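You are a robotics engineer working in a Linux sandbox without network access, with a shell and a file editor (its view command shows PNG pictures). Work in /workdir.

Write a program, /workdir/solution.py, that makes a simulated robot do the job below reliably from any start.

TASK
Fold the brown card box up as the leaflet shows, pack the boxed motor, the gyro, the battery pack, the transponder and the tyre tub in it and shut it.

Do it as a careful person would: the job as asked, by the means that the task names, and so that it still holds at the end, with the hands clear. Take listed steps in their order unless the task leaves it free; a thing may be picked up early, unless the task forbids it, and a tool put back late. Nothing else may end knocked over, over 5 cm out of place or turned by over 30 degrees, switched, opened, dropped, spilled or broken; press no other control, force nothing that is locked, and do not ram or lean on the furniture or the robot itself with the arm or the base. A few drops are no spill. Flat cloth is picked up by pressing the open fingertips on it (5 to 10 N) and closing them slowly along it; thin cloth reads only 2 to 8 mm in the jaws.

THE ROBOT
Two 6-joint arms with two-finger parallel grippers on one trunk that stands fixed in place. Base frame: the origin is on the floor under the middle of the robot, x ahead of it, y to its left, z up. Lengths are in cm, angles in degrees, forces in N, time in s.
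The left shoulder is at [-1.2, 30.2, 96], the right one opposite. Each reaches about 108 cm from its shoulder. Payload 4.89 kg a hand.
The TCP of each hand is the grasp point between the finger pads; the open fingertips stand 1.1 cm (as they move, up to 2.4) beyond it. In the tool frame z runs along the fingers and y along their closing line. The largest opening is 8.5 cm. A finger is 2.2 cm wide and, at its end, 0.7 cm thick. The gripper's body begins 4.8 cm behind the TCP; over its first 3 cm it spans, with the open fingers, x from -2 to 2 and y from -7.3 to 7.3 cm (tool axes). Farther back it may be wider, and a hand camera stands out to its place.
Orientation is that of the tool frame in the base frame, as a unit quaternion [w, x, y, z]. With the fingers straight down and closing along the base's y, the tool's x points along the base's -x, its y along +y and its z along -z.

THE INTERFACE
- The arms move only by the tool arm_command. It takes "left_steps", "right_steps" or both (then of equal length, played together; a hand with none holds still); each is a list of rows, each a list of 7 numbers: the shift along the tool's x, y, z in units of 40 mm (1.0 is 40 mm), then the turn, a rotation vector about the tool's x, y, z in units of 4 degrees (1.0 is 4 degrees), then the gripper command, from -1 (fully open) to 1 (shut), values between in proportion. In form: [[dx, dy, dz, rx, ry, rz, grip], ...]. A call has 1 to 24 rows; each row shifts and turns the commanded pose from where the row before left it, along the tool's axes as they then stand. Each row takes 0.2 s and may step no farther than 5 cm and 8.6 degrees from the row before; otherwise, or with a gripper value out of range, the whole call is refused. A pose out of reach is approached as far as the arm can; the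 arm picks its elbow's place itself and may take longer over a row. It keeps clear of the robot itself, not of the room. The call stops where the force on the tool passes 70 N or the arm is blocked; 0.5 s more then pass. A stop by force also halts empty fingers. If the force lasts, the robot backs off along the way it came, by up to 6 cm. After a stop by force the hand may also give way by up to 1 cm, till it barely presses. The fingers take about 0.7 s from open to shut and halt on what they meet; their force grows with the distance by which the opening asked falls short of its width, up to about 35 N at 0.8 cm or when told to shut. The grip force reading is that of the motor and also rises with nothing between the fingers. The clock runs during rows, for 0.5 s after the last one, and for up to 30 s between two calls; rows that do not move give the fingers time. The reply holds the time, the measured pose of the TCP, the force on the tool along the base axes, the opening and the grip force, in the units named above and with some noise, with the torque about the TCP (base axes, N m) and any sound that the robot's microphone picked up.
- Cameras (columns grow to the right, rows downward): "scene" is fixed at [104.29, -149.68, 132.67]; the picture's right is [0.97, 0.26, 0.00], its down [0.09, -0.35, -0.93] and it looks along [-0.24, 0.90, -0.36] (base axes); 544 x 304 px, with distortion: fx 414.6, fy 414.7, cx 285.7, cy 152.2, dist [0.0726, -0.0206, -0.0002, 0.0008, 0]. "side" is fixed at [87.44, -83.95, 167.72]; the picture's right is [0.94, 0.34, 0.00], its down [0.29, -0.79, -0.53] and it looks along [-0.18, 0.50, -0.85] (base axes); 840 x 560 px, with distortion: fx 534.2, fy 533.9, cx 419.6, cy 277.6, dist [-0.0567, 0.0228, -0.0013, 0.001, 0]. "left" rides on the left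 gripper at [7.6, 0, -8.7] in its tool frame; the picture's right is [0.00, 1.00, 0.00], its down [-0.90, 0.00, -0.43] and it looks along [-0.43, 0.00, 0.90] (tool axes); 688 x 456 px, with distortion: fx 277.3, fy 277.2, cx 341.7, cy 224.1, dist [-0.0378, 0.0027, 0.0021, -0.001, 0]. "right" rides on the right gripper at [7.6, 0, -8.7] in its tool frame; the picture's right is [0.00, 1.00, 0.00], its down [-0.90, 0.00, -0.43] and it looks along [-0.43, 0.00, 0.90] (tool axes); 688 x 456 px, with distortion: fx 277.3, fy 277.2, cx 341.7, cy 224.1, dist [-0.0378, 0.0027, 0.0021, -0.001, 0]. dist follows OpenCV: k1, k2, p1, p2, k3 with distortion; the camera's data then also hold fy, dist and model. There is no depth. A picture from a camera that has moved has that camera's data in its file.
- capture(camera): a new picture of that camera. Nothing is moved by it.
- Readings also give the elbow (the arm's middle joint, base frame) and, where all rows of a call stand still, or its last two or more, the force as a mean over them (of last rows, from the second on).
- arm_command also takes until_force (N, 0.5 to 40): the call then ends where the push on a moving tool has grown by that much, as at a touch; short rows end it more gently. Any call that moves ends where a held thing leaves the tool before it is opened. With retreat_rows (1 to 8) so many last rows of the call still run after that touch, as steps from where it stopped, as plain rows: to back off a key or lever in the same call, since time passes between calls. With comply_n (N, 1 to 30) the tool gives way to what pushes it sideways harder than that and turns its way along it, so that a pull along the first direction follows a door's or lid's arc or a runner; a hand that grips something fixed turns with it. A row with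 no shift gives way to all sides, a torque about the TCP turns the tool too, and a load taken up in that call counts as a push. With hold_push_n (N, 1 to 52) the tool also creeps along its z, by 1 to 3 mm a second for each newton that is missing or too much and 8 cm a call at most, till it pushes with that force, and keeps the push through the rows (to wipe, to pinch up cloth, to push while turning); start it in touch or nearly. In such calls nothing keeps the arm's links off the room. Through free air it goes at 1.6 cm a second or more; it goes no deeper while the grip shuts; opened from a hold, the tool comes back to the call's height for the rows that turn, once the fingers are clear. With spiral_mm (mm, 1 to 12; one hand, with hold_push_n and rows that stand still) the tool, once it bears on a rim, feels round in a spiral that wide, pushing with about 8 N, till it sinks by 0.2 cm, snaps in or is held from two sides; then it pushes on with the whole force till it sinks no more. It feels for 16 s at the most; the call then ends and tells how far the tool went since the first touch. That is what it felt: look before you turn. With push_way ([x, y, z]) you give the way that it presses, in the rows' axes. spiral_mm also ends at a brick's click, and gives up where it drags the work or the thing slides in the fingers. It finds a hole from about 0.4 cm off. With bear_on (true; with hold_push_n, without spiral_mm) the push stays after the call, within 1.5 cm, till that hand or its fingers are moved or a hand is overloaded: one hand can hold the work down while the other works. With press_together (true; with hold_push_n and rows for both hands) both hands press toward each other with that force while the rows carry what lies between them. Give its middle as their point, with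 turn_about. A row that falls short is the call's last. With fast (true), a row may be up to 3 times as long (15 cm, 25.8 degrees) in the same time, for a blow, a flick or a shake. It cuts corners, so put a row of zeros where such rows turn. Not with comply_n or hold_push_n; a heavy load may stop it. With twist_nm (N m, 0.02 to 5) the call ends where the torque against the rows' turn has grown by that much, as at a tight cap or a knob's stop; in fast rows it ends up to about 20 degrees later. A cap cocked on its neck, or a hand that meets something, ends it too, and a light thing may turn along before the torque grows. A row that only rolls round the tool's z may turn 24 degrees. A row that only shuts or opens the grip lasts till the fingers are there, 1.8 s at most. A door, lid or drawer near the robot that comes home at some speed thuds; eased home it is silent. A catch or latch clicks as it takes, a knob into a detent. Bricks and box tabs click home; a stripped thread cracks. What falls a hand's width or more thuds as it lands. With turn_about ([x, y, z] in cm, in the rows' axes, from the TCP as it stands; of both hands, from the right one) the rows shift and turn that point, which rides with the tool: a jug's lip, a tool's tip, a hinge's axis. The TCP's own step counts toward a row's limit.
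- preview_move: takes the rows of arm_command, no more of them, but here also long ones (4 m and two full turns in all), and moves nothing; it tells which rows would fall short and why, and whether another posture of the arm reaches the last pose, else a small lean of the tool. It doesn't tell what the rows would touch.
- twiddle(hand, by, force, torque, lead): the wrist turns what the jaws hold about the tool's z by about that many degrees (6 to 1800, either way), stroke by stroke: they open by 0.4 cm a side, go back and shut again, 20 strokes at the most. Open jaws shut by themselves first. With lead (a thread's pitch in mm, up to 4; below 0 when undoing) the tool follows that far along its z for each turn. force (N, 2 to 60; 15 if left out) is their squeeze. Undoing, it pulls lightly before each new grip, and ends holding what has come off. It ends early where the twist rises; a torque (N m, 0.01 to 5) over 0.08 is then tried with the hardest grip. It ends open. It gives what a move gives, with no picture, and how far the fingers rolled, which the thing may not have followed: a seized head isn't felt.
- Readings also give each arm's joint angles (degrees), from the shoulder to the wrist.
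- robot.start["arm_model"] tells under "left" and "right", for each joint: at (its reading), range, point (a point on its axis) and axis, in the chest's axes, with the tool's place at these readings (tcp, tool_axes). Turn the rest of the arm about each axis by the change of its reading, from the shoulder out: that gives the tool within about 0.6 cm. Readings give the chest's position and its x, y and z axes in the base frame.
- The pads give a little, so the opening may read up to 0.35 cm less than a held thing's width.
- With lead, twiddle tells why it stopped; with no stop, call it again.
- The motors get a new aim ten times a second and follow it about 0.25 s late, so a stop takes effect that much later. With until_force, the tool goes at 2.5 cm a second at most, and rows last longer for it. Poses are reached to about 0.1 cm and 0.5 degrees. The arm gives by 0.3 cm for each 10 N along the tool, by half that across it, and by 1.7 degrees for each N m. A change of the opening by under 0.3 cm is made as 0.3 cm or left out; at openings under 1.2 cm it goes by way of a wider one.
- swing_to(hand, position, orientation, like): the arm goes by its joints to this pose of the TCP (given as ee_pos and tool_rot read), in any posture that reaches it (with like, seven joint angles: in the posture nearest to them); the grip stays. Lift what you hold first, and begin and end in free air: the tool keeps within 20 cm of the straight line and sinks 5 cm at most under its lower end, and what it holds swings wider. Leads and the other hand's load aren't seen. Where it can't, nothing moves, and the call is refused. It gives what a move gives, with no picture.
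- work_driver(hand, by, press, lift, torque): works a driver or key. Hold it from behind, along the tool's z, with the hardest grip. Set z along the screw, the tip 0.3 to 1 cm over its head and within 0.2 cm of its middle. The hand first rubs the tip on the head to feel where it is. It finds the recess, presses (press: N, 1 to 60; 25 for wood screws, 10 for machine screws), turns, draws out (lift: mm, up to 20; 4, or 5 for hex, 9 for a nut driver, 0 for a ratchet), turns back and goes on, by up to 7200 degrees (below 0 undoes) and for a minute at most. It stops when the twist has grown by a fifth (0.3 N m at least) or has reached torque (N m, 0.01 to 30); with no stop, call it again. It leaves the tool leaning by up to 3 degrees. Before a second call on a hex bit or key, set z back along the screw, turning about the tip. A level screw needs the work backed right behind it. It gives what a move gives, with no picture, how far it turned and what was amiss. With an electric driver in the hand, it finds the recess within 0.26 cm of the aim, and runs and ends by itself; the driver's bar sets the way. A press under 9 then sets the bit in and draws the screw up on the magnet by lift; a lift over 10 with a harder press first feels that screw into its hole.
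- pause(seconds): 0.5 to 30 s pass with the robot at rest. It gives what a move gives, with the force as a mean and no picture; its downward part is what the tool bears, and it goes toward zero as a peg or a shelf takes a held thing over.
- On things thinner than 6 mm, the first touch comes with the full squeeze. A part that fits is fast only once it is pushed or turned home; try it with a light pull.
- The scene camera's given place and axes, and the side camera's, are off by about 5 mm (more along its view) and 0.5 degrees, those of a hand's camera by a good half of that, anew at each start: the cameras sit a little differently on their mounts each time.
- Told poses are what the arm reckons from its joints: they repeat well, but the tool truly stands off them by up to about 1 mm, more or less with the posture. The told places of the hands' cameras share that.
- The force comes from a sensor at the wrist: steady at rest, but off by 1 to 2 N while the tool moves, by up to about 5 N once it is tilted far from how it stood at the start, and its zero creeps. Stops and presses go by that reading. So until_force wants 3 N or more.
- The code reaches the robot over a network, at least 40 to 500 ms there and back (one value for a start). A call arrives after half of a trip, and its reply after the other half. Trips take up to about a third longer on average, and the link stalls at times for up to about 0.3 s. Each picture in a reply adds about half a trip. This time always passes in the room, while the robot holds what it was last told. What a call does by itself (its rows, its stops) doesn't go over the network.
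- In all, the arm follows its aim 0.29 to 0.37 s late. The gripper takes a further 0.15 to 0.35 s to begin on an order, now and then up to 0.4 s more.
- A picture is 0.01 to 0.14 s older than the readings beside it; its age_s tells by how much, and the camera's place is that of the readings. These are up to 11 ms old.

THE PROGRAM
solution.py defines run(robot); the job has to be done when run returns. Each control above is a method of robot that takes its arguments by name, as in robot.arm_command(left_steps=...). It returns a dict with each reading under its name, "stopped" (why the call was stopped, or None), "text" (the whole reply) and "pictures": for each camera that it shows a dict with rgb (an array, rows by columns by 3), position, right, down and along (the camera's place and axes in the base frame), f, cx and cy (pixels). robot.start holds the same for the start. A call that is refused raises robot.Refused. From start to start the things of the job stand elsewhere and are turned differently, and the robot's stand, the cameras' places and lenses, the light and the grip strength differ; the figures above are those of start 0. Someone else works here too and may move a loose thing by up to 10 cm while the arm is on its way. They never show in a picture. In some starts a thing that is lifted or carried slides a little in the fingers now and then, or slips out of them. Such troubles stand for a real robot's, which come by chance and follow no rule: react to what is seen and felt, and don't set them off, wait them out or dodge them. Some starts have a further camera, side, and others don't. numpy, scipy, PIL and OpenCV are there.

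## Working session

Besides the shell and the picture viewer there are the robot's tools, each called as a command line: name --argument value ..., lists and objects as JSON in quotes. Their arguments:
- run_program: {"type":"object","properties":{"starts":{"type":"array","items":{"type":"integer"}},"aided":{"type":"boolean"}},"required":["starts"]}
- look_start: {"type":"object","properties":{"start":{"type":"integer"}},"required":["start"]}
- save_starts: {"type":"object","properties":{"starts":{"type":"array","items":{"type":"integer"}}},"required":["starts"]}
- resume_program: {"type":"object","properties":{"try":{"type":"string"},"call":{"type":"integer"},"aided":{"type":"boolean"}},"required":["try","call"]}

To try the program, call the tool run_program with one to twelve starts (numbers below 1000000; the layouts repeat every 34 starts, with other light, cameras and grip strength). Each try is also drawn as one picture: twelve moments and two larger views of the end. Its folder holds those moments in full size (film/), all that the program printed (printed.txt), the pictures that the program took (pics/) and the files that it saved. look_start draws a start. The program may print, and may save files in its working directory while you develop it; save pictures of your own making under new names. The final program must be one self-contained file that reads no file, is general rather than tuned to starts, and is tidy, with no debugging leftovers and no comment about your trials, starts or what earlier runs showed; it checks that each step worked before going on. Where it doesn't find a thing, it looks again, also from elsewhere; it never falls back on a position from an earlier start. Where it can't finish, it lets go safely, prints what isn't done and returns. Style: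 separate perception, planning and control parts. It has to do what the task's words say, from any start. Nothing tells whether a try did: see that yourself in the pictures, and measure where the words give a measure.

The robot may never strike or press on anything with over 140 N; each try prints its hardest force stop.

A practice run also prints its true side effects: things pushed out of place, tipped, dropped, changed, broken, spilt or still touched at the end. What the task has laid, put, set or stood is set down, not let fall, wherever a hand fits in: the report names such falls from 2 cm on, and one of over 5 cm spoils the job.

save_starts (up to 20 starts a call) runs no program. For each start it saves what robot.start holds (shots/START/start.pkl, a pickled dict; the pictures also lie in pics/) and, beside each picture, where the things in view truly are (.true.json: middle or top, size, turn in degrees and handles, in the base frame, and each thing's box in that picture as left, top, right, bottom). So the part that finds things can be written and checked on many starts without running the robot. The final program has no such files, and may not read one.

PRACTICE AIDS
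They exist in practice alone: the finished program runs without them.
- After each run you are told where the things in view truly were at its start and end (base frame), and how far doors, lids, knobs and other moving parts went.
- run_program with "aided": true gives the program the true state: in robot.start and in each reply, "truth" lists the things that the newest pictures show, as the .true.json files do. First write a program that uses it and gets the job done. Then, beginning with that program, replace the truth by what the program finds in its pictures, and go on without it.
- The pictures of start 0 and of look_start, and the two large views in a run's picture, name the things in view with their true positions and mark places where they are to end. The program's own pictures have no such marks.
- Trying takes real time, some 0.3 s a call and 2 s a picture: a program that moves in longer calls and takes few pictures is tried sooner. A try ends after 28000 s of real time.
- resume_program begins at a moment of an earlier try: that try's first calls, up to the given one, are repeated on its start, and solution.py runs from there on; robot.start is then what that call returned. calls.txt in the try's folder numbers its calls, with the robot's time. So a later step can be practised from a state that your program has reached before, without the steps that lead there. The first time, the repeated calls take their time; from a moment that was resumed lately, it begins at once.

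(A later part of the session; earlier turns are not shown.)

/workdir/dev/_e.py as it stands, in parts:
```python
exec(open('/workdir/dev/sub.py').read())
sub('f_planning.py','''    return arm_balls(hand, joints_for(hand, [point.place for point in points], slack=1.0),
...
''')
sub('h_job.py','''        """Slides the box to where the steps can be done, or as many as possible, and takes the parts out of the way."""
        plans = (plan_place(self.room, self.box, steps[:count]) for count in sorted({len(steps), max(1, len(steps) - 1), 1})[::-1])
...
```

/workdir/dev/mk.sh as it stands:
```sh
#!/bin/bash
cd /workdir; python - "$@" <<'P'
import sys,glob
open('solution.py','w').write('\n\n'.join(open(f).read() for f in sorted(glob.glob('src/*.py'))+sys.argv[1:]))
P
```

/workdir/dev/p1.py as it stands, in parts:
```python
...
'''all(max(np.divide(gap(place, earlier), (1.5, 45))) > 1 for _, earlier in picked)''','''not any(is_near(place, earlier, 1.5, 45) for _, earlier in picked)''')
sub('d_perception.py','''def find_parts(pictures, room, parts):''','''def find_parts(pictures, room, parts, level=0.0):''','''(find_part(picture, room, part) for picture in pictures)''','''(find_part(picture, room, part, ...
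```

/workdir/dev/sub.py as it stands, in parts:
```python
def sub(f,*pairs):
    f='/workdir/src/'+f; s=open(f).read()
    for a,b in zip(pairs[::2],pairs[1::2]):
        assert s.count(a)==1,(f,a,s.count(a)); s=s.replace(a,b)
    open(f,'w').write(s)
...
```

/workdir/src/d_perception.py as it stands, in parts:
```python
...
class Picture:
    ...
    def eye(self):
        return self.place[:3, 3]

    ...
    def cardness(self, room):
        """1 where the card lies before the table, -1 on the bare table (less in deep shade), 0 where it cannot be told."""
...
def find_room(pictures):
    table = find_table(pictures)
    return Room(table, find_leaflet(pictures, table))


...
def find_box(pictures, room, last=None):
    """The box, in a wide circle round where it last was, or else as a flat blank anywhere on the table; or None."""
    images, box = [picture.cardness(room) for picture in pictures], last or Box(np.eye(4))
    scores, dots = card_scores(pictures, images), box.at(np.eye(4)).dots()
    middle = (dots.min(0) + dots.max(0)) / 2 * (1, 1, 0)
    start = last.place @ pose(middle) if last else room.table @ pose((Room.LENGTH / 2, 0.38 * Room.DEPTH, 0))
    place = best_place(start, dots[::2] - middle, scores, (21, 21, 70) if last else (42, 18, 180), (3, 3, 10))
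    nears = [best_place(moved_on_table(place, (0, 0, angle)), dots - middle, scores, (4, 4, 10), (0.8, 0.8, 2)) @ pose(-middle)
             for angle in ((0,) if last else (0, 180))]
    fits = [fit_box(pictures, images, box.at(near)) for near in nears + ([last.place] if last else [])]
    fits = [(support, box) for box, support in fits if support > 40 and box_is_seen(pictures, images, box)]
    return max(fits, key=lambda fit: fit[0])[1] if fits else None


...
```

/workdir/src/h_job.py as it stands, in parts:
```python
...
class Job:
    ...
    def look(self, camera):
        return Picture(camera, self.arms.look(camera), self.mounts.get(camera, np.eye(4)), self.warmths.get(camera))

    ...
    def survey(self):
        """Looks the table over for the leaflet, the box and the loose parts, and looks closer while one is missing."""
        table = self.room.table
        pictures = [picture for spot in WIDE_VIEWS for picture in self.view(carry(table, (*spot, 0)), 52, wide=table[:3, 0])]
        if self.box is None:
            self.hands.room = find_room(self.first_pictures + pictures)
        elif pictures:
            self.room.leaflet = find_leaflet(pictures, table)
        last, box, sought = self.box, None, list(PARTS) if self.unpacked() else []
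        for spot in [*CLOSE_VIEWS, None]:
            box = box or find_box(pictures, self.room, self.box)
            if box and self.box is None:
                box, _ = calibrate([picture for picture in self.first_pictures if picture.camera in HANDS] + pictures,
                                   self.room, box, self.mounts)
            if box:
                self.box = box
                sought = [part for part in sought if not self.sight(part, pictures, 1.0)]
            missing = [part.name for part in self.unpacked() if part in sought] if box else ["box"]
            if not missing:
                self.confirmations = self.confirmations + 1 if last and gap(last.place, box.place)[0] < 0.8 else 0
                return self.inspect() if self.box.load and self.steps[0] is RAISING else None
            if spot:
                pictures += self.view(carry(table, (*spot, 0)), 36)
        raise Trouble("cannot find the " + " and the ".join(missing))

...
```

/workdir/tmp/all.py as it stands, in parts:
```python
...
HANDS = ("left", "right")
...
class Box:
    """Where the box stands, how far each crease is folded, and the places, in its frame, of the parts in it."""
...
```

```bash
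cd /workdir; cat > /tmp/t.py <<'E'
exec(open('/workdir/dev/sub.py').read())
sub('d_perception.py','''    images, box = [picture.cardness(room) for picture in pictures], last or Box(np.eye(4))
''','''    if not pictures:
        return None
    images, box = [picture.cardness(room) for picture in pictures], last or Box(np.eye(4))
''')
sub('h_job.py','''        if self.box is None:
            self.hands.room = find_room(self.first_pictures + pictures)
        elif pictures:
''','''        pictures = pictures or [self.look(hand) for hand in HANDS]
        if self.box is None:
            self.hands.room = find_room(self.first_pictures + pictures)
        else:
''')
E
python3 /tmp/t.py; cat dev/lg.sh; cat dev/w.py; W=220 dev/lg.sh 103_start601 440 475
```

```text
#!/bin/bash
# dev/lg.sh run [from] [to]
awk -v a=${2:-0} -v b=${3:-99999} '{n=substr($1,2)+0; if (substr($1,1,1)!="[" || (n>=a && n<=b)) print}' /workdir/runs/$1/log.txt | grep -v "find_part\|press -> .* True" | sed 's/ cpu[0-2]$//; s/stopped in //; s/the commanded pose.*{/{/; s/array//g; s/'"'"'//g' | cut -c1-${W:-230}
import json as _json, time as _time, traceback as _tb
np.set_printoptions(precision=2, suppress=True, linewidth=200)
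_L=open('log.txt','a'); _S={'calls':0,'truth':{},'job':None,'clock':0}
def log(*a): _L.write(f"[{_S['calls']} {_S['clock']:.0f}s] "+' '.join(map(str,a))+'\n'); _L.flush()
_print=print
def print(*a): _print(f"[{_S['calls']}]",*a); log('PRINT',*a)
def _angles(): return {t['name'].replace('brown card box ',''):round(t['now']) for t in _S.get('now',[]) if 'now' in t}
def _boxerr(box):
    b=_S['truth'].get('brown card box')
    if not b or box is None: return ''
    return f"boxerr {carry(np.linalg.inv(box.place),b['centre'])[:2]} {wrapped(b['yaw']-bearing(box.place[:3,0])):.1f}"
def _rel(job,p):
    M=np.linalg.inv(job.room.table)@p; return f"({M[0,3]:.1f},{M[1,3]:.1f},{bearing(M[:3,0]):.0f})"
def _wrap(owner,name,before=None,after=None):
    f=getattr(owner,name) if not isinstance(owner,dict) else owner[name]
    def g(*a,**k):
        if before: log(name,before(*a,**k))
        t=_time.process_time()
        try: r=f(*a,**k)
        except Trouble as e: log(name,'TROUBLE',e); raise
        if after: log(name,'->',after(r,*a,**k),f'cpu{_time.process_time()-t:.0f}')
        return r
    if isinstance(owner,dict): owner[name]=g
    else: setattr(owner,name,g)
def _parterr(part,place):
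    t=_S['truth'].get(part.name)
    return f"{part.name} err {np.array(t['centre'][:2])-place[:2,3]} {wrapped(t['yaw']-bearing(place[:3,0]),180):.0f}" if t else part.name
_G=globals()
_wrap(Job,'survey',None,lambda r,j,*a,**k:_boxerr(j.box)+' at '+_rel(j,j.box.place)+' '+'; '.join(_parterr(p,q) for p,q in j.loose.items()))
_wrap(Job,'check_place',None,lambda r,j,h,*a,**k:h+' '+_boxerr(j.box))
_wrap(Job,'check_fold',None,lambda r,j,*a,**k:_boxerr(j.box))
_wrap(Job,'slide',lambda j,s,*a:s.hand+' from '+_rel(j,j.box.place),lambda r,j,s,*a:_rel(j,j.box.place)+_boxerr(j.box))
_wrap(Job,'settle_in',None,lambda r,j:_boxerr(j.box))
_wrap(Job,'take_up',lambda j,s:'======== '+s.title,lambda r,j,s:f"{r.hand} rolled {r.rolled} hold {r.hold.place[:3,3]} lean {np.degrees(np.arccos(min(1,-r.hold.place[2,2]))):.0f}")
_wrap(Job,'carry_out',lambda j,t,*a,**k:f"======== {t.part.name} {t.hand} lean {np.degrees(np.arccos(min(1,-t.grasp.place[2,2]))):.0f} h{t.height} {_rel(j,t.start)} > {_rel(j,t.goal)} {k}",lambda r,j,t,*a,**k:_parterr(t.part,t.goal))
_wrap(_G,'fold_state',None,lambda r,p,room,box,name,*a,**k:f"{ {k:round(v) for k,v in r.items()} } n{len(p)} truth { {k:v for k,v in _angles().items() if v} }")
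_wrap(Hands,'pinch_home',None,lambda r,*a:r)
_wrap(_G,'plan_place',None,lambda r,room,box,steps,*a:f"{len(steps)} steps "+(_rel(_S['job'],r[0]) if r else 'none'))
_wrap(_G,'calibrate',None,lambda r,p,room,box,mo:f"n{len(p)} {r[1]} "+_boxerr(r[0])+str({c:(M[:3,3],turn_between(np.eye(4),M)) for c,M in mo.items()}))
_wrap(_G,'find_part',None,lambda r,pics,room,box,part,*a:(pics[-1].camera if pics else 'no')+' '+(_parterr(part,r) if r is not None else part.name+' none'))
_wrap(Hands,'lift_edge',None,lambda r,s,h,c,place,*a:f"felt {(np.linalg.inv(place)@r[0])[:2,3]} {r[1]}")
_wrap(Hands,'meet_edge',None,lambda r,s,h,e,o,*a:f"z{s.arms.place(h)[2,3]-74:.2f} out {r:.2f} F {(s.arms.force(h)-a[1])@o:.1f} {(s.arms.force(h)-a[1])[2]:.1f} over {-s.room.inside(e.place[:3,3]+OPEN/2*o):.1f}")
_wrap(Arms,'press',None,lambda r,s,h,way,force,unl,*a,**k:f"{h} {r} want {force} got {-np.dot(s.force(h)-unl,way):.1f}")
_wrap(Arms,'grip',None,lambda r,s,h,w,*a,**k:f"{h} {w:.1f} got {s.width(h)}")
_cf=Job.check_fold
def _cf2(s,step,o):
    try: _cf(s,step,o)
    finally:
        if step is SHUTTING:
            un=[]
            for k in range(1):
                for p in s.view(carry(s.box.place,(0,0,4)),30,unlike=un): un.append(s.arms.place(p.camera))
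            log('extra views',_angles())
Job.check_fold=_cf2
_init=Job.__init__
def _ji(s,robot): _S['job']=s; _init(s,robot)
Job.__init__=_ji
_run=run
def _spy(robot):
    for nm in('arm_command','capture'):
        def f(_o=getattr(robot,nm),_n=nm,**k):
            r=_o(**k); _S['calls']+=1; _S['clock']=r.get('clock',_S['clock'])
            if _n=='capture':
                _S['now']=r.get('truth') or []
                for t in _S['now']: _S['truth'][t['name']]=t
                open('truth.jsonl','a').write(_json.dumps([_S['calls'],_S['now']])+'\n')
            else:
                fs={h:np.round(r[h+'_force'],0) for h in HANDS if k.get(h+'_steps')}
                if r['stopped']: log('STOP',r['stopped'][:150],fs)
                elif any(np.linalg.norm(v)>45 for v in fs.values()): log('FORCE',fs)
                for l in r['text'].split('\n'):
                    if not re.match(r'(left|right)[_ ](ee_pos|tool_rot|mean|force|torque|width|grasp|joint|elbow)|chest|clock|hardest|stops so|truth',l) and len(l)>3 and not r['stopped']: log('TXT',l[:170],*([r[h+'_joint angles'] for h in HANDS] if 'short' in l else []))
            return r
        setattr(robot,nm,f)
def run(robot):
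    _spy(robot)
    try: _run(robot)
    except Exception: log(_tb.format_exc()); raise
    log('END cpu',_time.process_time())
_wrap(Hands,'feel_level',None,lambda r,*a:f"{r}"[:6])
_wrap(Job,'draw_near',lambda j,p:f"======== {p.name} {_rel(j,j.loose[p])}",lambda r,j,p:f"{r} {_rel(j,j.place_of(p))} "+_parterr(p,j.place_of(p)))
_wrap(_G,'plan_sweeping',None,lambda r,*a:f"{r and (r.hand,r.room)}")
[445 1328s] fold_state -> {back: 12} n1 truth {lid flap: 49, lid: -1, left lid wing: 96, right lid wing: 96, right back ear: 93, back wall: 12, right side: 89, left back ear: 93, wall top: 84}
[445 1328s] fold_state -> {back: 14} n1 truth {lid flap: 49, lid: -1, left lid wing: 96, right lid wing: 96, right back ear: 93, back wall: 12, right side: 89, left back ear: 93, wall top: 84}
[445 1328s] check_fold -> boxerr [0.14 0.13] -0.3
[445 1328s] take_up ======== shut the box
[447 1334s] check_place -> right boxerr [0.14 0.13] -0.3
[453 1347s] check_place -> left boxerr [0.14 0.13] -0.3
[455 1352s] take_up -> left rolled False hold [ 0.   -8.53  7.71] lean 25
[456 1354s] STOP row 6 (right hand): the force on the tool passed its limit at 70 N (the readings are from after the stop); {left: ([2., 0., 5.])}
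[457 1355s] PRINT Mishap: row 6 (right hand): the force on the tool passed its limit at 70 N (the readings are from after the stop); the commanded pose is now the measured one.
[462 1370s] fold_state -> {back: 12, lid: 0, flap: 55} n1 truth {lid flap: 56, left lid wing: 96, right lid wing: 96, back wall: 13, right back ear: 93, right side: 89, wall top: 86, left back ear: 93}
[462 1370s] fold_state -> {back: 12, lid: 0, flap: 55} n1 truth {lid flap: 56, left lid wing: 96, right lid wing: 96, back wall: 13, right back ear: 93, right side: 89, wall top: 86, left back ear: 93}
[465 1382s] fold_state -> {back: 12, lid: 0, flap: 55} n2 truth {lid flap: 56, left side: 89, left back ear: 93, left lid wing: 96, right lid wing: 96, left front ear: 90, wall top: 86, inner wall: 94}
[465 1382s] fold_state -> {back: 12, lid: 0, flap: 55} n2 truth {lid flap: 56, left side: 89, left back ear: 93, left lid wing: 96, right lid wing: 96, left front ear: 90, wall top: 86, inner wall: 94}
[467 1388s] fold_state -> {back: 12, lid: 0, flap: 55} n3 truth {lid flap: 56, left lid wing: 96, right lid wing: 96, left back ear: 93, back wall: 13, right back ear: 93, left side: 89, wall top: 86}
[467 1388s] fold_state -> {back: 12, lid: 0, flap: 55} n3 truth {lid flap: 56, left lid wing: 96, right lid wing: 96, left back ear: 93, back wall: 13, right back ear: 93, left side: 89, wall top: 86}
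[467 1388s] check_fold TROUBLE the card has not stayed as it should on trying to shut the box
[469 1393s] extra views {lid flap: 56, lid: 0, left lid wing: 96, right lid wing: 96, wall top: 86, left back ear: 93, left side: 89, left front ear: 90, inner wall: 94}
[469 1393s] PRINT Mishap: the card has not stayed as it should on trying to shut the box.
[474 1408s] survey -> boxerr [0.   0.16] -0.1 at (51.6,14.1,99) 
[474 1408s] take_up ======== shut the box
[474 1408s] plan_place -> 1 steps (50.0,13.5,99) cpu7
[474 1408s] slide right from (51.6,14.1,99)
```

```bash
cd /workdir; cat src/e_strokes.py
```

```text
# ======================================================================================
# Planning: the strokes that fold the card, in the box's frame
# ======================================================================================

RAMP = 6.0
ROW_TIME, SETTING_TIME = 0.2, 2.6
FREE_HEIGHT = 10.0


def dwell(point, seconds=0.8):
    """The hand stays at the point till the fingers have followed, or a crease has taken its set."""
    return [point] * round(seconds / ROW_TIME)


class Crease:
    """The upright plane across a crease, with coordinates (out from the crease, up from the table)."""

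    def __init__(self, name, length):
        self.origin, self.outward, self.length = PANELS[name].hinge * (1, 1, 0), PANELS[name].outward, length

    def face(self, angle, radius):
        """The point of the panel's outer face at this radius."""
        return np.array([radius * cos(angle) + CREASE_HEIGHT * sin(angle),
                         CREASE_HEIGHT * (1 - cos(angle)) + radius * sin(angle)])

    def pad(self, point, lean=RAMP, width=OPEN, finger=1):
        """The end of the outer (1) or inner (-1) finger's pad at a point, with the hand leaning outward."""
        return fingertip_at(self.origin + point[0] * self.outward + point[1] * Z,
                            -Z * cos(lean) - self.outward * sin(lean), self.outward, width, finger)

    def shut_fingers(self, point, lean):
        """The middle of the shut fingers' end at a point, with their flat side toward the crease."""
        return fingertip_at(self.origin + point[0] * self.outward + point[1] * Z,
                            -Z * cos(lean) - self.outward * sin(lean), np.cross(self.outward, Z), 0.0)

    def lift(self, bite=0.4, to=52.0):
        """The pad, pressed on the edge that lies on the table, takes it up by friction; then it leaves the edge."""
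        angles = np.linspace(0, to, 9)[1:]
        return ([self.pad(self.face(angle, self.length - depth)) for angle, depth in zip(angles, [bite] + [0.5] * 7)],
                [self.pad(self.face(angle, self.length + 0.9)) for angle in (to - 10, to / 2)])

    def behind(self, angle, lean=RAMP, width=OPEN, ahead=0.2, overlap=1.4):
        """The pad lies behind the raised panel: at first on its edge, then with its end on the face."""
        if angle >= 90 - lean:
            return self.pad(self.face(angle, self.length - overlap), lean, width)
        point = self.face(angle, self.length) - overlap * np.array([sin(lean), cos(lean)]) - (ahead, 0)
        return self.pad((point[0], max(point[1], 0.25 + 0.8 * sin(lean))), lean, width)

    def push_over(self, to):
        """The pad pushes the raised panel over and lets it spring back."""
        def behind(angle):
            return self.behind(angle, width=np.interp(angle, (90, 120), (OPEN, 4.0)))

        over = [behind(angle) for angle in np.linspace(10, to, int(to / 8))]
        back = [behind(angle) for angle in np.linspace(to, 60, 6)[1:]]
        clear = self.pad(self.face(55, self.length + 1.0))
        return [self.behind(10, ahead=-0.8), *over, *dwell(over[-1], SETTING_TIME), *back, clear, clear.shifted(6 * Z)]


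def ear_stroke(side, end, to=163.0):
    """One finger backs the side while the other sweeps the ear round and pinches it to the side."""
    sign, way = SIDES[side], ENDS[end]
    reach, height = 3.8, 3.2
    apex = np.array([sign * (SIDE_X + 0.25), way * EAR_Y, height])

    def jaws(angle, off=0.0, wider=0.0):
        half = (180 - angle) / 2
        inside = -sign * X * sin(half) - way * Y * cos(half)
        depth = reach * cos(half) - PAD_HALF_WIDTH - CREASE_HEIGHT * sin(half) - off
        return fingertip_at(apex + depth * inside, -Z, np.cross(Z, inside),
                            min(OPEN, 2 * reach * sin(half) + CARD * cos(half) + wider))

    start = jaws(0, off=3.4)
    sweep = [jaws(angle) for angle in np.linspace(0, to, 17)]
    back = [jaws(angle) for angle in (135, 110)] + [jaws(90, off=0.6, wider=2.5)]
    rise = (FREE_HEIGHT - height) * Z
    return [start.shifted(rise), start, *sweep, *dwell(sweep[-1], SETTING_TIME), *back, back[-1].shifted(rise)]


FRONT_CREASE = Crease("front", TOP_Y - WALL_Y + CREASE_HEIGHT)


def roll_over_stroke(start=10.0):
    """One finger stands the front wall up, and the other turns the inner wall down over the ears."""
    wall = TOP_Y - WALL_Y

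    def jaws(roll):
        outer = FRONT_CREASE.face(90, wall - np.interp(roll, (90, 160), (1.2, 4.1)))
        crease = (CREASE_HEIGHT + wall) * Y[:2] + (INNER_Y - TOP_Y) * heading(90 + min(roll, 90))[:2]
        inner = crease + FRONT_CREASE.face(90 + roll, np.interp(roll, (110, 150), (3.7, 4.25))) - (0, CREASE_HEIGHT)
        span = inner - outer
        return FRONT_CREASE.pad(outer, bearing((-span[0], span[1])), np.linalg.norm(span))

    stand_up = [FRONT_CREASE.behind(angle, np.interp(angle, (40, 88), (30, 48)), overlap=1.2)
                for angle in np.linspace(start, 88, 10)]
    return [FRONT_CREASE.behind(start, 30, ahead=-2.0), *stand_up, *(jaws(roll) for roll in (55, *range(70, 151, 10)))]


def pinch_stroke():
    """The pads reach down to the floor and draw the inner wall's edge along it till its tabs stand over their slots."""
    return [point for out, height, lean, width in (
        (0.25, 1.5, 0, 3.6), (0.25, 0.35, 0, 3.6), (0.15, 0.35, 0, 2.6), (0.2, 0.5, 4, 2.0),
        (0.3, 0.8, 7, 1.1), (0.3, 1.0, 4, 0.0), (0.2, 1.05, 0, 0.0))
        for point in dwell(FRONT_CREASE.pad((out, height), lean, width))]


def rocking_stroke():
    """Rocking the shut fingers walks the inner wall's edge on where their squeeze alone is too weak."""
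    return [*dwell(FRONT_CREASE.pad((0.3, 1.05), 5, 0.0)), *dwell(FRONT_CREASE.pad((0.2, 1.05), -2, 0.0))]


BACK_CREASE = Crease("back", FLAP_Y - WALL_Y + CREASE_HEIGHT)
TUCKING_BACK = 84.0


def lid_point(back, lid, radius):
    """The point of the lid's outer face at this radius from its crease, in the plane of the back crease."""
    return (LID_Y - WALL_Y) * heading(back)[:2] + BACK_CREASE.face(back + lid, radius)


def on_lid(back, lid, radius, off=0.0):
    """The open hand leans back, with the end of its upper finger on the lid."""
    angle = back + lid
    lean = np.interp(angle, (8, 36), (43, 50))
    off += FINGER_THICKNESS * max(0.0, sin(angle + lean))
    return BACK_CREASE.pad(lid_point(back, lid, radius) + off * heading(angle - 90)[:2], lean,
                           np.interp(angle, (16, 70), (0.0, OPEN)), finger=-1)


def astride_lid(back, slope):
    """One finger backs the back wall while the other bears on the lid; slope is how far the lid has turned in all."""
    behind = BACK_CREASE.face(back, WALL_HEIGHT - 1.1)
    spans = np.array([lid_point(back, slope - back, radius) - behind for radius in np.linspace(6, 9, 31)])
    span = [np.interp(OPEN, np.linalg.norm(spans, axis=1), part) for part in spans.T]
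    return BACK_CREASE.pad(behind, bearing((-span[0], span[1])))


def lower_lid_stroke():
    start = on_lid(8, 0, 12.8, off=0.6)
    rise = [on_lid(back, 4, np.interp(back, (56, 86), (12.6, 10.5))) for back in np.linspace(16, 86, 8)]
    over = [on_lid(90, lid, radius) for lid, radius in ((10, 9.9), (20, 8.8), (30, 7.7), (38, 7.6))]
    return [start.shifted(5 * Y + 9 * Z), start.shifted(3 * Y + 0.5 * Z), start, *rise, *over,
            astride_lid(90, 136), astride_lid(90, 145)]


def flap_point(back, lid, flap, radius):
    """The point of the flap's outer face at this radius from its crease, in the plane of the back crease."""
    return ((LID_Y - WALL_Y) * heading(back) + (FLAP_Y - LID_Y) * heading(back + lid))[:2] + BACK_CREASE.face(
        back + lid + flap, radius)


def lid_lift_stroke(flap, to=55.0):
    """The fingers take the lid by its flap and lift it, a little taut, so that the back crease gives."""
    def holding(angle, width=0.0):
        slope = angle + flap - 0.2 * angle
        tip = (FLAP_Y - WALL_Y + min(0.12, angle / 30)) * heading(angle) + 1.8 * heading(slope)
        return fingertip_at(BACK_CREASE.origin + tip[0] * Y + (tip[1] + CREASE_HEIGHT) * Z,
                            -Y * cos(slope) - Z * sin(slope), Y, width)

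    rest = sprung_back(to)
    return [holding(0, 4.0).drawn_back(5.0).shifted(4 * Z), holding(0, 4.0).drawn_back(4.0), holding(0, 4.0),
            *dwell(holding(0)), *(holding(angle) for angle in np.linspace(0, to, 8)), holding((to + rest) / 2),
            holding(rest), *dwell(holding(rest, 4.0)), holding(rest, 4.0).drawn_back(6.0)]


def on_flap(slope, flap, radius, lean, off=0.0):
    """The shut fingers, leaning forward, with their inner edge on the flap's outer face."""
    edge = flap_point(TUCKING_BACK, slope - TUCKING_BACK, flap, radius) + off * heading(slope + flap - 90)[:2]
    return FRONT_CREASE.shut_fingers(np.array([-2 * WALL_Y - edge[0], edge[1]]) + PAD_HALF_WIDTH * heading(-lean)[:2], lean)


def on_front_wall(lean):
    return FRONT_CREASE.shut_fingers((0.1, 5.5), lean)


def tuck_strokes(lean):
    """The paths of the hand that lowers the lid and, in step, of that which leaves the front wall to tuck the flap in."""
    hold, back = on_front_wall(lean), TUCKING_BACK
    ready, tucked = on_flap(156, 42, 3.3, lean, off=1.3), on_flap(167, 105, 2.1, lean)
    waiting, away = ready.shifted(-2.5 * Y), tucked.shifted(3 * Z - 5 * Y)
    shares = np.linspace(0.25, 1, 4)
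    rows = [(90, 145, hold.shifted(0.6 * Z)), (90, 145, hold.shifted(Z - 5 * Y)), (90, 145, waiting),
            (88, 150, waiting), (back, 157, waiting), (back, 157, ready)]
    rows += [(back, 157, on_flap(156, flap, radius, lean))
             for flap, radius in zip(np.linspace(53, 107, 6), np.linspace(3.3, 2.8, 6))]
    rows += [(back, 157 + 12 * share, on_flap(156 + 11 * share, 107 - 2 * share, 2.8 - 0.7 * share, lean)) for share in shares]
    rows += [(back + 3 * share, 169 + 6 * share, tucked.shifted(-2.5 * share ** 2 * Y)) for share in shares]
    rows += [(87, 175, away), (89, 178, away), (90, 183, away), (90, 183, away)]
    leave = [astride_lid(90, 181).shifted(0.6 * Y + up * Z) for up in (0.6, 6)]
    return [astride_lid(*row[:2]) for row in rows] + leave, [row[2] for row in rows] + [away] * 2


@dataclass(eq=False)
class Step:
    """A step of the leaflet: one hand holds a panel down while the other folds another with the stroke.

    passes are folds that the card goes through on the way, result those at which it should come to rest, and
    outcomes all at which it may. With a crease, the panel is first lifted off the table by its edge, under a
    push of press. pinch is a stroke that follows till the tabs lock, and again the step to take after a half success.
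    looks is how many pictures it takes to be sure of the result.
    """
    title: str
    panel: str
    stroke: list
    passes: list
    result: dict
    outcomes: list = None
    tolerance: float = 13.0
    held: str = "floor"
    crease: Crease = None
    press: float = 9.0
    wide: float = 0.8
    pace: float = 0.6
    pinch: list = ()
    again: "Step" = None
    looks: int = 1

    def __post_init__(self):
        self.outcomes = self.outcomes or [{self.panel: angle} for angle in range(-34 if "ear" in self.panel else 0, 114, 2)]

    @cached_property
    def path(self):
        if not self.crease:
            return [*self.stroke, *self.pinch]
        return [*(self.crease.pad((self.crease.length + self.wide, height)) for height in (FREE_HEIGHT, 0.7)),
                *itertools.chain(*self.crease.lift()), *self.stroke, *self.pinch]

    def is_done(self, folds):
        return all(abs(folds[name] - angle) < self.tolerance for name, angle in self.result.items() if name in folds)


def edge_fold(title, name, length, to, result, **options):
    crease = Crease(name, length)
    passes = [{name: angle} for angle in (0, 90, min(to, 155))]
    return Step(title, name, crease.push_over(to), passes, result, crease=crease, **options)


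def side_step(side):
    def folds(angle):
        return {side: angle, **{f"{side} {end} ear": np.interp(angle, (66, 80), (0, -29)) for end in ENDS}}

    return edge_fold(f"fold the {side} side up", side, SIDE_EDGE - SIDE_X, 166, folds(84),
                     outcomes=[folds(angle) for angle in range(0, 100, 2)])


def ear_step(side, end):
    ear = f"{side} {end} ear"
    passes = [{side: 88, ear: angle} for angle in (0, 90, 130, 163)]
    return Step(f"turn the {ear} in", ear, ear_stroke(side, end), passes, {ear: 93}, pace=0.5)


def locking_step():
    def folds(*rows):
        return [dict(zip(("front", "top", "inner"), row)) for row in rows]

    locked, = folds((90, 83, 96))
    outcomes = folds(*((front, top, 0) for front in range(0, 90, 11) for top in (15, 48, 81)),
                     *((87, 97, inner) for inner in (10, 25, 40, 55)), (25, 40, 70), (50, 70, 55))
    again = roll_over_stroke(35)
    step = Step("roll the front wall over the ears", "front", [again[0].shifted(FREE_HEIGHT * Z), *again],
                folds((50, 81, 0), (90, 80, 4), (90, 90, 50)), {**locked, **dict.fromkeys(SIDES, 90)},
                outcomes, pace=0.5, pinch=pinch_stroke())
    return replace(step, stroke=roll_over_stroke(), crease=FRONT_CREASE, press=10.0, wide=3.0, again=step)


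FOLDING = [
    *(side_step(side) for side in SIDES),
    *(ear_step(side, end) for end in ENDS for side in SIDES),
    edge_fold("crease the top of the front wall", "top", INNER_END - TOP_Y, 156, {"top": 81}, press=6.0),
    locking_step(),
    *(edge_fold(f"fold the {side} wing up", f"{side} wing", WING_EDGE - WING_X, 178, {f"{side} wing": 95}, held="lid")
      for side in SIDES),
    edge_fold("fold the flap up", "flap", FLAP_END - FLAP_Y, 108, {"flap": 55}, held="lid"),
]
RAISING = Step("raise the lid", "back", lid_lift_stroke(55), [{"back": angle} for angle in (0, 30, 55)], {"back": 16},
               tolerance=7.0, held="top", pace=1.2)
SHUT = {"back": 88, "lid": 94, "flap": 84}
LID_STATES = [
    *({"back": 87, "lid": lid, "flap": 89} for lid in range(70, 93, 2)),
    *({"back": back, "lid": lid, "flap": 55} for back in range(12, 44, 2) for lid in (0, 4, 8)),
    *({"back": back, "lid": lid, "flap": 55} for back in range(44, 55, 2) for lid in range(0, 57, 2)),
]
SHUTTING = Step("shut the box", "back", lower_lid_stroke(), [], SHUT, [SHUT, *LID_STATES],
                tolerance=7.5, held="top", pace=0.8, looks=2)
CLOSING = [RAISING, SHUTTING]
WALL_LEANS = (25, 15, 35)
HOLD_SPOTS = {"floor": list(itertools.product((-5, 0, 5), (-3.5, 0, 3.5))),
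              "lid": list(itertools.product((-4, 0, 4), (16, 19, 22)))}
```

```bash
cd /workdir; sed -n 445,459p runs/103_start601/calls.txt | cut -c1-330; W=220 dev/lg.sh 103_start604 675 700; sed -n 684,694p runs/103_start604/calls.txt | cut -c1-330; grep -h "^\[4[45][0-9] .*press" runs/103_start601/log.txt; grep -l "passed its limit" runs/*/log.txt | tr '\n' ' '
```

```text
445 1327.8 s capture
446 1334.4 s arm_command
447 1334.8 s capture
448 1337.3 s arm_command
449 1338.9 s arm_command
450 1341.3 s arm_command
451 1344.0 s arm_command
452 1347.0 s arm_command
453 1347.4 s capture
454 1350.1 s arm_command
455 1351.7 s arm_command
456 1353.7 s arm_command
457 1355.3 s arm_command
458 1358.3 s arm_command
459 1361.9 s arm_command
[678 2011s] fold_state -> {back: 10} n1 truth {lid flap: 49, lid: -1, left lid wing: 96, right lid wing: 96, right back ear: 92, back wall: 12, right side: 89, left back ear: 94, wall top: 81}
[678 2011s] fold_state -> {back: 12} n1 truth {lid flap: 49, lid: -1, left lid wing: 96, right lid wing: 96, right back ear: 92, back wall: 12, right side: 89, left back ear: 94, wall top: 81}
[678 2011s] check_fold -> boxerr [0.21 0.33] 0.3
[678 2011s] take_up ======== shut the box
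[682 2026s] check_place -> left boxerr [0.21 0.33] 0.3
[688 2038s] check_place -> right boxerr [0.21 0.33] 0.3
[690 2043s] take_up -> right rolled False hold [ 0.   -8.53  7.71] lean 25
[691 2045s] STOP row 6 (left hand): the force on the tool passed its limit at 70 N (the readings are from after the stop); {right: ([ 1., -1.,  0.])}
[692 2047s] PRINT Mishap: row 6 (left hand): the force on the tool passed its limit at 70 N (the readings are from after the stop); the commanded pose is now the measured one.
[699 2069s] fold_state -> {back: 12, lid: 0, flap: 55} n1 truth {lid flap: 56, lid: -1, right lid wing: 96, left lid wing: 96, back wall: 13, right back ear: 92, wall top: 82, right side: 89, right front ear: 90}
[699 2069s] fold_state -> {back: 12, lid: 0, flap: 55} n1 truth {lid flap: 56, lid: -1, right lid wing: 96, left lid wing: 96, back wall: 13, right back ear: 92, wall top: 82, right side: 89, right front ear: 90}
684 2030.8 s arm_command
685 2033.2 s arm_command
686 2035.8 s arm_command
687 2038.5 s arm_command
688 2038.9 s capture
689 2041.5 s arm_command
690 2043.1 s arm_command
691 2045.0 s arm_command
692 2046.7 s arm_command
693 2049.6 s arm_command
694 2053.2 s arm_command
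[451 1344s] press -> right True want 18.0 got 16.2 cpu0
runs/060_start3/log.txt runs/068_start0/log.txt runs/070_start24/log.txt runs/070_start27/log.txt runs/070_start45/log.txt runs/084_start33/log.txt runs/097_start436/log.txt runs/103_start601/log.txt runs/103_start604/log.txt 
```

```bash
cd /workdir; for r in 060_start3 068_start0 070_start24 070_start27 070_start45 084_start33 097_start436; do echo == $r; grep -B3 "STOP.*passed its limit" runs/$r/log.txt | cut -c1-200; done; grep -h "hardest" runs/103_start60[14]/* 2>/dev/null| head; ls runs/103_start601; cat dev/rs.sh; cat dev/res.py
```

```text
== 060_start3
[502 1484s] press -> right True want 30.0 got 30.2 cpu0
[504 1489s] check_place -> left boxerr [0.18 0.18] -0.5 cpu0
[506 1494s] take_up -> left rolled False hold [ 0.   -8.53  7.71] lean 25 cpu1
[510 1509s] STOP stopped in row 4 (right hand): the force on the tool passed its limit at 70 N (the readings are from after the stop); the commanded pose is now the me {'left': array([-2., -1.,  1.]),
== 068_start0
[462 1212s] press -> right True want 30.0 got 29.0 cpu0
[464 1216s] check_place -> left boxerr [0.24 0.06] -0.1 cpu0
[466 1220s] take_up -> left rolled False hold [ 0.   -8.53  7.71] lean 25 cpu1
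[467 1222s] STOP stopped in row 6 (right hand): the force on the tool passed its limit at 70 N (the readings are from after the stop); the commanded pose is now the me {'left': array([-1.,  2., -1.])}
== 070_start24
[462 1309s] press -> right True want 18.0 got 17.0 cpu0
[464 1312s] check_place -> left boxerr [-0.09  0.06] 0.3 cpu0
[466 1316s] take_up -> left rolled False hold [ 0.   -8.53  7.71] lean 25 cpu1
[467 1318s] STOP stopped in row 6 (right hand): the force on the tool passed its limit at 70 N (the readings are from after the stop); the commanded pose is now the me {'left': array([-0., -0.,  2.])}
== 070_start27
[471 1263s] press -> right True want 18.0 got 16.7 cpu0
[473 1268s] check_place -> left boxerr [ 0.11 -0.1 ] 0.3 cpu0
[475 1272s] take_up -> left rolled False hold [ 0.   -8.53  7.71] lean 25 cpu1
[476 1273s] STOP stopped in row 6 (right hand): the force on the tool passed its limit at 70 N (the readings are from after the stop); the commanded pose is now the me {'left': array([ 0., -2., -0.])}
== 070_start45
[617 1770s] press -> left True want 18.0 got 15.8 cpu0
[619 1773s] check_place -> right boxerr [-0.03 -0.16] -0.4 cpu0
[621 1778s] take_up -> right rolled False hold [ 0.   -8.53  7.71] lean 25 cpu1
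[625 1792s] STOP stopped in row 3 (left hand): the force on the tool passed its limit at 70 N (the readings are from after the stop); the commanded pose is now the mea {'left': array([ 5., -2.,  1.])}
== 084_start33
[18 64s] slide right from (57.1,16.1,111)
[21 72s] check_place -> right boxerr [-0.09  0.  ] 0.0 cpu0
[25 80s] press -> right True want 15.0 got 14.8 cpu0
[26 84s] STOP stopped in row 18 (right hand): the force on the tool passed its limit at 70 N (the readings are from after the stop); the commanded pose is now the m {'right': array([-1.,  1.,  4.])}
== 097_start436
[541 1546s] press -> left True want 18.0 got 17.8 cpu0
[543 1548s] check_place -> right boxerr [-0.03  0.25] -0.4 cpu0
[545 1553s] take_up -> right rolled False hold [ 0.   -8.53  7.71] lean 25 cpu0
[549 1568s] STOP stopped in row 3 (left hand): the force on the tool passed its limit at 70 N (the readings are from after the stop); the commanded pose is now the mea {'left': array([-0.,  1., -1.])}
                    if not re.match(r'(left|right)[_ ](ee_pos|tool_rot|mean|force|torque|width|grasp|joint|elbow)|chest|clock|hardest|stops so|truth',l) and len(l)>3 and not r['stopped']: log('TXT',l[:170],*([r[h+'_joint angles'] for h in HANDS] if 'short' in l else []))
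                    if not re.match(r'(left|right)[_ ](ee_pos|tool_rot|mean|force|torque|width|grasp|joint|elbow)|chest|clock|hardest|stops so|truth',l) and len(l)>3 and not r['stopped']: log('TXT',l[:170],*([r[h+'_joint angles'] for h in HANDS] if 'short' in l else []))
calls.txt
film
film.png
log.txt
pics
printed.txt
solution.py
truth.jsonl
#!/bin/bash
cd /workdir/dev; python res.py "$@" && ./mk.sh dev/w.py dev/_res.py $EXTRA
"""dev/res.py run call nsteps_done [dx dy dyaw] [stop_after_n] -> dev/_res.py"""
from tl import *
import re
run,call,done=sys.argv[1],int(sys.argv[2]),int(sys.argv[3]); err=eval(sys.argv[4]) if len(sys.argv)>4 else (0,0,0); stop=int(sys.argv[5]) if len(sys.argv)>5 else 99
st=int(run.split('start')[1]); room=trueroom(st); state={}
chain=[run]
while os.path.exists(f'/workdir/runs/{chain[0]}/parent'): chain.insert(0,open(f'/workdir/runs/{chain[0]}/parent').read().split()[0])
mo={}
for k,r in enumerate(chain):
    off=int(open(f'/workdir/runs/{r}/parent').read().split()[1]) if k else 0
    lim=int(open(f'/workdir/runs/{chain[k+1]}/parent').read().split()[1]) if k+1<len(chain) else call
    for l in open(f'/workdir/runs/{r}/truth.jsonl'):
        n,T=json.loads(l)
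        if n<=lim:
            for t in T: state[t['name']]=t
    for c,t,q in re.findall(r"'(left|right)': \(array\(\[(.*?)\]\), array\(\[(.*?)\]\)",open(f'/workdir/runs/{r}/log.txt').read()): mo[c]=mount(eval(t),eval(q)).tolist()
C=callpics(chain[0]); c=int(re.findall(r'\[(\d+) \d+s\] calibrate',open(f'/workdir/runs/{chain[0]}/log.txt').read())[-1]); warm={k:float(v) for k,v in usual_warmths([pic(C[n]) for n in C if n<=c][-4:],room).items()}
P=lambda n:pose([*state[n]['centre'][:2],74],turn(Z,state[n]['yaw']))
box=moved_on_table(P('brown card box'),-np.array(err,float))
parts={p.name:P(p.name).tolist() for p in PARTS}
open('/workdir/dev/_res.py','w').write(f'''
_S['calls']={call}
find_room=lambda p:Room(np.array({room.table.tolist()}),np.array({room.leaflet.tolist()}))
_ji2=Job.__init__
def _ji3(s,robot):
    robot.start.setdefault('pictures',{{}}); _ji2(s,robot); s.mounts={{c:np.array(M) for c,M in {mo}.items()}}
    folds={{}}
    for step in s.steps[:{done}]: folds.update(step.result)
    s.box=Box(np.array({box.tolist()}),folds); s.steps=s.steps[{done}:]; s.warmths={warm}
    for p in PARTS:
        M=np.array({parts}[p.name]); R=np.linalg.inv(s.box.place)@M
        if abs(R[0,3])<9 and abs(R[1,3])<7: s.box.load[p]=shifted(R,CARD*Z); s.offered.add(p)
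        else: s.loose[p]=M
Job.__init__=_ji3
Job.settle_in=lambda s:None
_fold=Job.fold
def _fold2(s):
    if len(FOLDING)+2-len(s.steps)>={stop}: raise SystemExit
    _fold(s)
Job.fold=_fold2
_run2=run
def run(robot):
    open('parent','w').write('{run} {call}')
    try: _run2(robot)
    except SystemExit: pass
''')
```

```bash
cd /workdir; W=250 dev/lg.sh 103_start604 275 400 | grep -v fold_state; W=250 dev/lg.sh 103_start604 490 540
```

```text
[276 835s] check_place -> right boxerr [0.27 0.24] -0.3
[283 852s] check_place -> left boxerr [0.27 0.24] -0.3
[285 856s] take_up -> left rolled False hold [-5.65  1.12  2.95] lean 32 cpu18
[288 862s] feel_level -> 0.2834
[292 871s] meet_edge -> z1.81 out -0.21 F 11.1 0.6 over -9.1
[294 877s] lift_edge -> felt [0.   0.13] True
[296 889s] FORCE {left: ([-12.,  -2.,  44.])}
[297 891s] STOP row 4 (left hand): the force on the tool passed its limit at 78 N (the readings are from after the stop); {left: ([5., 0., 9.])}
[298 892s] PRINT Mishap: row 4 (left hand): the force on the tool passed its limit at 78 N (the readings are from after the stop); the commanded pose is now the measured one.
[299 896s] grip -> left 5.9 got 6.01
[308 923s] check_fold TROUBLE the card has not stayed as it should on trying to roll the front wall over the ears
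[308 923s] PRINT Mishap: the card has not stayed as it should on trying to roll the front wall over the ears.
[312 933s] survey -> boxerr [0.04 0.49] -0.3 at (48.7,7.4,98) boxed motor err [-0.04  0.03] -2; gyro err [-0.15  0.33] 10; battery pack err [-0.3   0.02] 11; transponder err [-0.34  0.16] 6; tyre tub err [-0.06 -0.01] 73
[312 933s] take_up ======== roll the front wall over the ears
[314 941s] check_place -> right boxerr [0.04 0.49] -0.3
[322 962s] check_place -> left boxerr [0.12 0.37] -0.3
[324 967s] take_up -> left rolled False hold [-5.65  1.12  2.95] lean 32
[326 976s] STOP row 15 (left hand): the force on the tool passed its limit at 81 N (the readings are from after the stop); {left: ([ 2.,  0., 12.])}
[327 978s] PRINT Mishap: row 15 (left hand): the force on the tool passed its limit at 81 N (the readings are from after the stop); the commanded pose is now the measured one.
[328 981s] grip -> left 4.8 got 4.87
[337 1008s] check_fold TROUBLE the card has not stayed as it should on trying to roll the front wall over the ears
[337 1008s] PRINT Mishap: the card has not stayed as it should on trying to roll the front wall over the ears.
[341 1018s] survey -> boxerr [0.11 0.48] -0.8 at (48.7,7.4,99) boxed motor err [-0.04  0.03] -2; gyro err [-0.15  0.33] 10; battery pack err [-0.3   0.02] 11; transponder err [-0.34  0.16] 6; tyre tub err [-0.06 -0.01] 73
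[341 1018s] take_up ======== roll the front wall over the ears
[342 1026s] check_place -> right boxerr [0.11 0.48] -0.8
[349 1047s] check_place -> left boxerr [0.11 0.48] -0.8
[351 1051s] take_up -> left rolled False hold [-5.65  1.12  2.95] lean 32
[353 1061s] STOP row 15 (left hand): the force on the tool passed its limit at 77 N (the readings are from after the stop); {left: ([1., 0., 8.])}
[354 1063s] PRINT Mishap: row 15 (left hand): the force on the tool passed its limit at 77 N (the readings are from after the stop); the commanded pose is now the measured one.
[355 1066s] grip -> left 4.9 got 4.87
[364 1094s] check_fold TROUBLE the card has not stayed as it should on trying to roll the front wall over the ears
[364 1094s] PRINT Mishap: the card has not stayed as it should on trying to roll the front wall over the ears.
[368 1104s] survey -> boxerr [0.07 0.46] -0.1 at (48.7,7.3,99) boxed motor err [-0.04  0.03] -2; gyro err [-0.15  0.33] 10; battery pack err [-0.3   0.02] 11; transponder err [-0.34  0.16] 6; tyre tub err [-0.06 -0.01] 73
[368 1104s] take_up ======== roll the front wall over the ears
[369 1112s] check_place -> right boxerr [0.07 0.46] -0.1
[376 1133s] check_place -> left boxerr [0.07 0.46] -0.1
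[378 1137s] take_up -> left rolled False hold [-0.86  4.99  2.52] lean 45
[383 1158s] grip -> left 3.6 got 3.59
[384 1160s] pinch_home -> True
[389 1174s] check_fold -> boxerr [0.07 0.3 ] 0.0
[389 1174s] take_up ======== fold the left wing up
[391 1179s] check_place -> left boxerr [0.07 0.3 ] 0.0
[395 1189s] TXT heard: click, click
[399 1200s] check_place -> right boxerr [0.05 0.2 ] 0.0
[490 1479s] grip -> right 5.4 got 5.4
[492 1482s] carry_out -> tyre tub err [-0.02  0.12] 73
[492 1482s] slide left from (48.8,7.7,99)
[496 1498s] check_place -> left boxerr [0.1  0.27] 0.5
[498 1503s] grip -> left 0.0 got 0.97
[507 1518s] grip -> left 3.0 got 3.04
[510 1523s] slide -> (36.1,12.9,121)boxerr [-0.09 -4.29] -0.6
[510 1523s] slide left from (36.1,12.9,121)
[512 1527s] check_place -> left boxerr [-0.09 -4.29] -0.6
[514 1532s] grip -> left 0.0 got 0.0
[515 1534s] slide TROUBLE the box is not between the fingers
[515 1534s] PRINT Mishap: the box is not between the fingers.
[520 1546s] survey -> boxerr [-0.04  0.16] 0.1 at (40.0,15.1,120) boxed motor err [-0.04  0.03] -2; gyro err [-0.15  0.33] 10; transponder err [-0.34  0.16] 6; tyre tub err [-0.11  0.15] 73; battery pack err [-0.08  0.12] -4
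[520 1546s] plan_place -> 2 steps (40.0,15.1,120) cpu5
[524 1573s] carry_out ======== transponder right lean 30 h8.5 (13.1,35.5,87) > (40.0,19.9,30) {}
[528 1584s] grip -> right 0.0 got 2.73
[531 1596s] STOP row 10 (right hand): the force on the tool changed by as much as was asked; {right: ([ 1., -0.,  1.])}
[532 1599s] grip -> right 3.7 got 3.72
[534 1601s] check_place -> right boxerr [-0.04  0.16] 0.1
[535 1601s] carry_out -> transponder err [-0.16 -0.17] 0
[539 1618s] carry_out ======== boxed motor left lean 30 h8.5 (84.0,5.8,55) > (37.6,12.4,30) {}
```

```bash
cd /workdir; cat dev/tl.py; cat dev/sh.py; python3 dev/sh.py 103_start604 all 283 312 3
```

```text
from ld import *
NM={'left side':'left','right side':'right','front wall':'front','wall top':'top','inner wall':'inner','back wall':'back','left lid wing':'left wing','right lid wing':'right wing','lid flap':'flap','tuck flap':'flap'}
def truths(run):
    """call -> Box (accumulated truth)"""
    out={};folds={};place=None
    for l in open(f'/workdir/runs/{run}/truth.jsonl'):
        n,T=json.loads(l)
        for t in T:
            if t['name']=='brown card box': place=pose([*t['centre'][:2],74],turn(Z,t['yaw']))
            elif 'now' in t:
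                k=t['name'].replace('brown card box ',''); folds[NM.get(k,k)]=t['now']
        out[n]=Box(place,dict(folds))
    return out
import re
def mounts_of(run):
    mo={}
    for c,t,q in re.findall(r"'(left|right)': \(array\(\[(.*?)\]\), array\(\[(.*?)\]\)",open(f'/workdir/runs/{run}/log.txt').read()): mo[c]=mount(eval(t),eval(q))
    return mo
def fine_truths(run):
    """call -> Box with load, yaw refined by pivots, and loose parts"""
    out={};folds={};place=None;parts={};base=None
    for l in open(f'/workdir/runs/{run}/truth.jsonl'):
        n,T=json.loads(l); ds=[]
        for t in T:
            if t['name']=='brown card box':
                if base!=(t['centre'][:2],t['yaw']): base=(t['centre'][:2],t['yaw']); D=[]
            elif 'now' in t:
                k=t['name'].replace('brown card box ',''); folds[NM.get(k,k)]=t['now']
            for p in PARTS:
                if t['name']==p.name: parts[p]=pose([*t['centre'][:2],74],turn(Z,t['yaw']))
        if base is None: continue
        for t in T:
            loc={'back wall':(0,7.4),'left side':(-9.65,0),'right side':(9.65,0),'front wall':(0,-7.4)}.get(t['name'][15:])
            if loc: D.append(np.clip(wrapped(bearing(np.array(t['pivot'][:2])-base[0])-bearing(loc)-base[1]),-.5,.5))
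        place=pose([*base[0],74],turn(Z,base[1]+(np.mean(D) if D else 0)))
        load={p:shifted(np.linalg.inv(place)@M,CARD*Z) for p,M in parts.items() if abs((np.linalg.inv(place)@M)[0,3])<9 and abs((np.linalg.inv(place)@M)[1,3])<7}
        out[n]=Box(place,dict(folds),load)
    return out
def setup(run):
    """room as estimated, truths, pictures by call (lazy), log"""
    st=int(run.split('start')[1]); T=fine_truths(run); C=callpics(run); root=run
    while os.path.exists(f'/workdir/runs/{root}/parent'): root=open(f'/workdir/runs/{root}/parent').read().split()[0]
    R=callpics(root); log=open(f'/workdir/runs/{root}/log.txt').read(); mo=mounts_of(root)
    first=[p for p in runpics(root,0,0) if p.camera!='side']; c0,*_,c=[int(x) for x in re.findall(r'\[(\d+) \d+s\] calibrate',log)]
    room=find_room(first+[pic(R[n]) for n in R if n<=c0][:2]); warm=usual_warmths([pic(R[n]) for n in R if n<=c][-4:],room)
    return room,T,C,(lambda n:pic(C[n],mo,warm if n>c else {})),open(f'/workdir/runs/{run}/log.txt').read()
"""dev/sh.py run cam first last [cols] -> sheet of pictures by call"""
from ld import *
run=sys.argv[1]; C=callpics(run); a,b=int(sys.argv[3]),int(sys.argv[4])
fs=[(n,f) for n,f in C.items() if a<=n<=b and (sys.argv[2]=='all' or sys.argv[2] in f)]
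cols=int(sys.argv[5]) if len(sys.argv)>5 else 4
sheet([cv2.imread(f) for n,f in fs],cols,min(1,2.3/cols),[n for n,f in fs])
```

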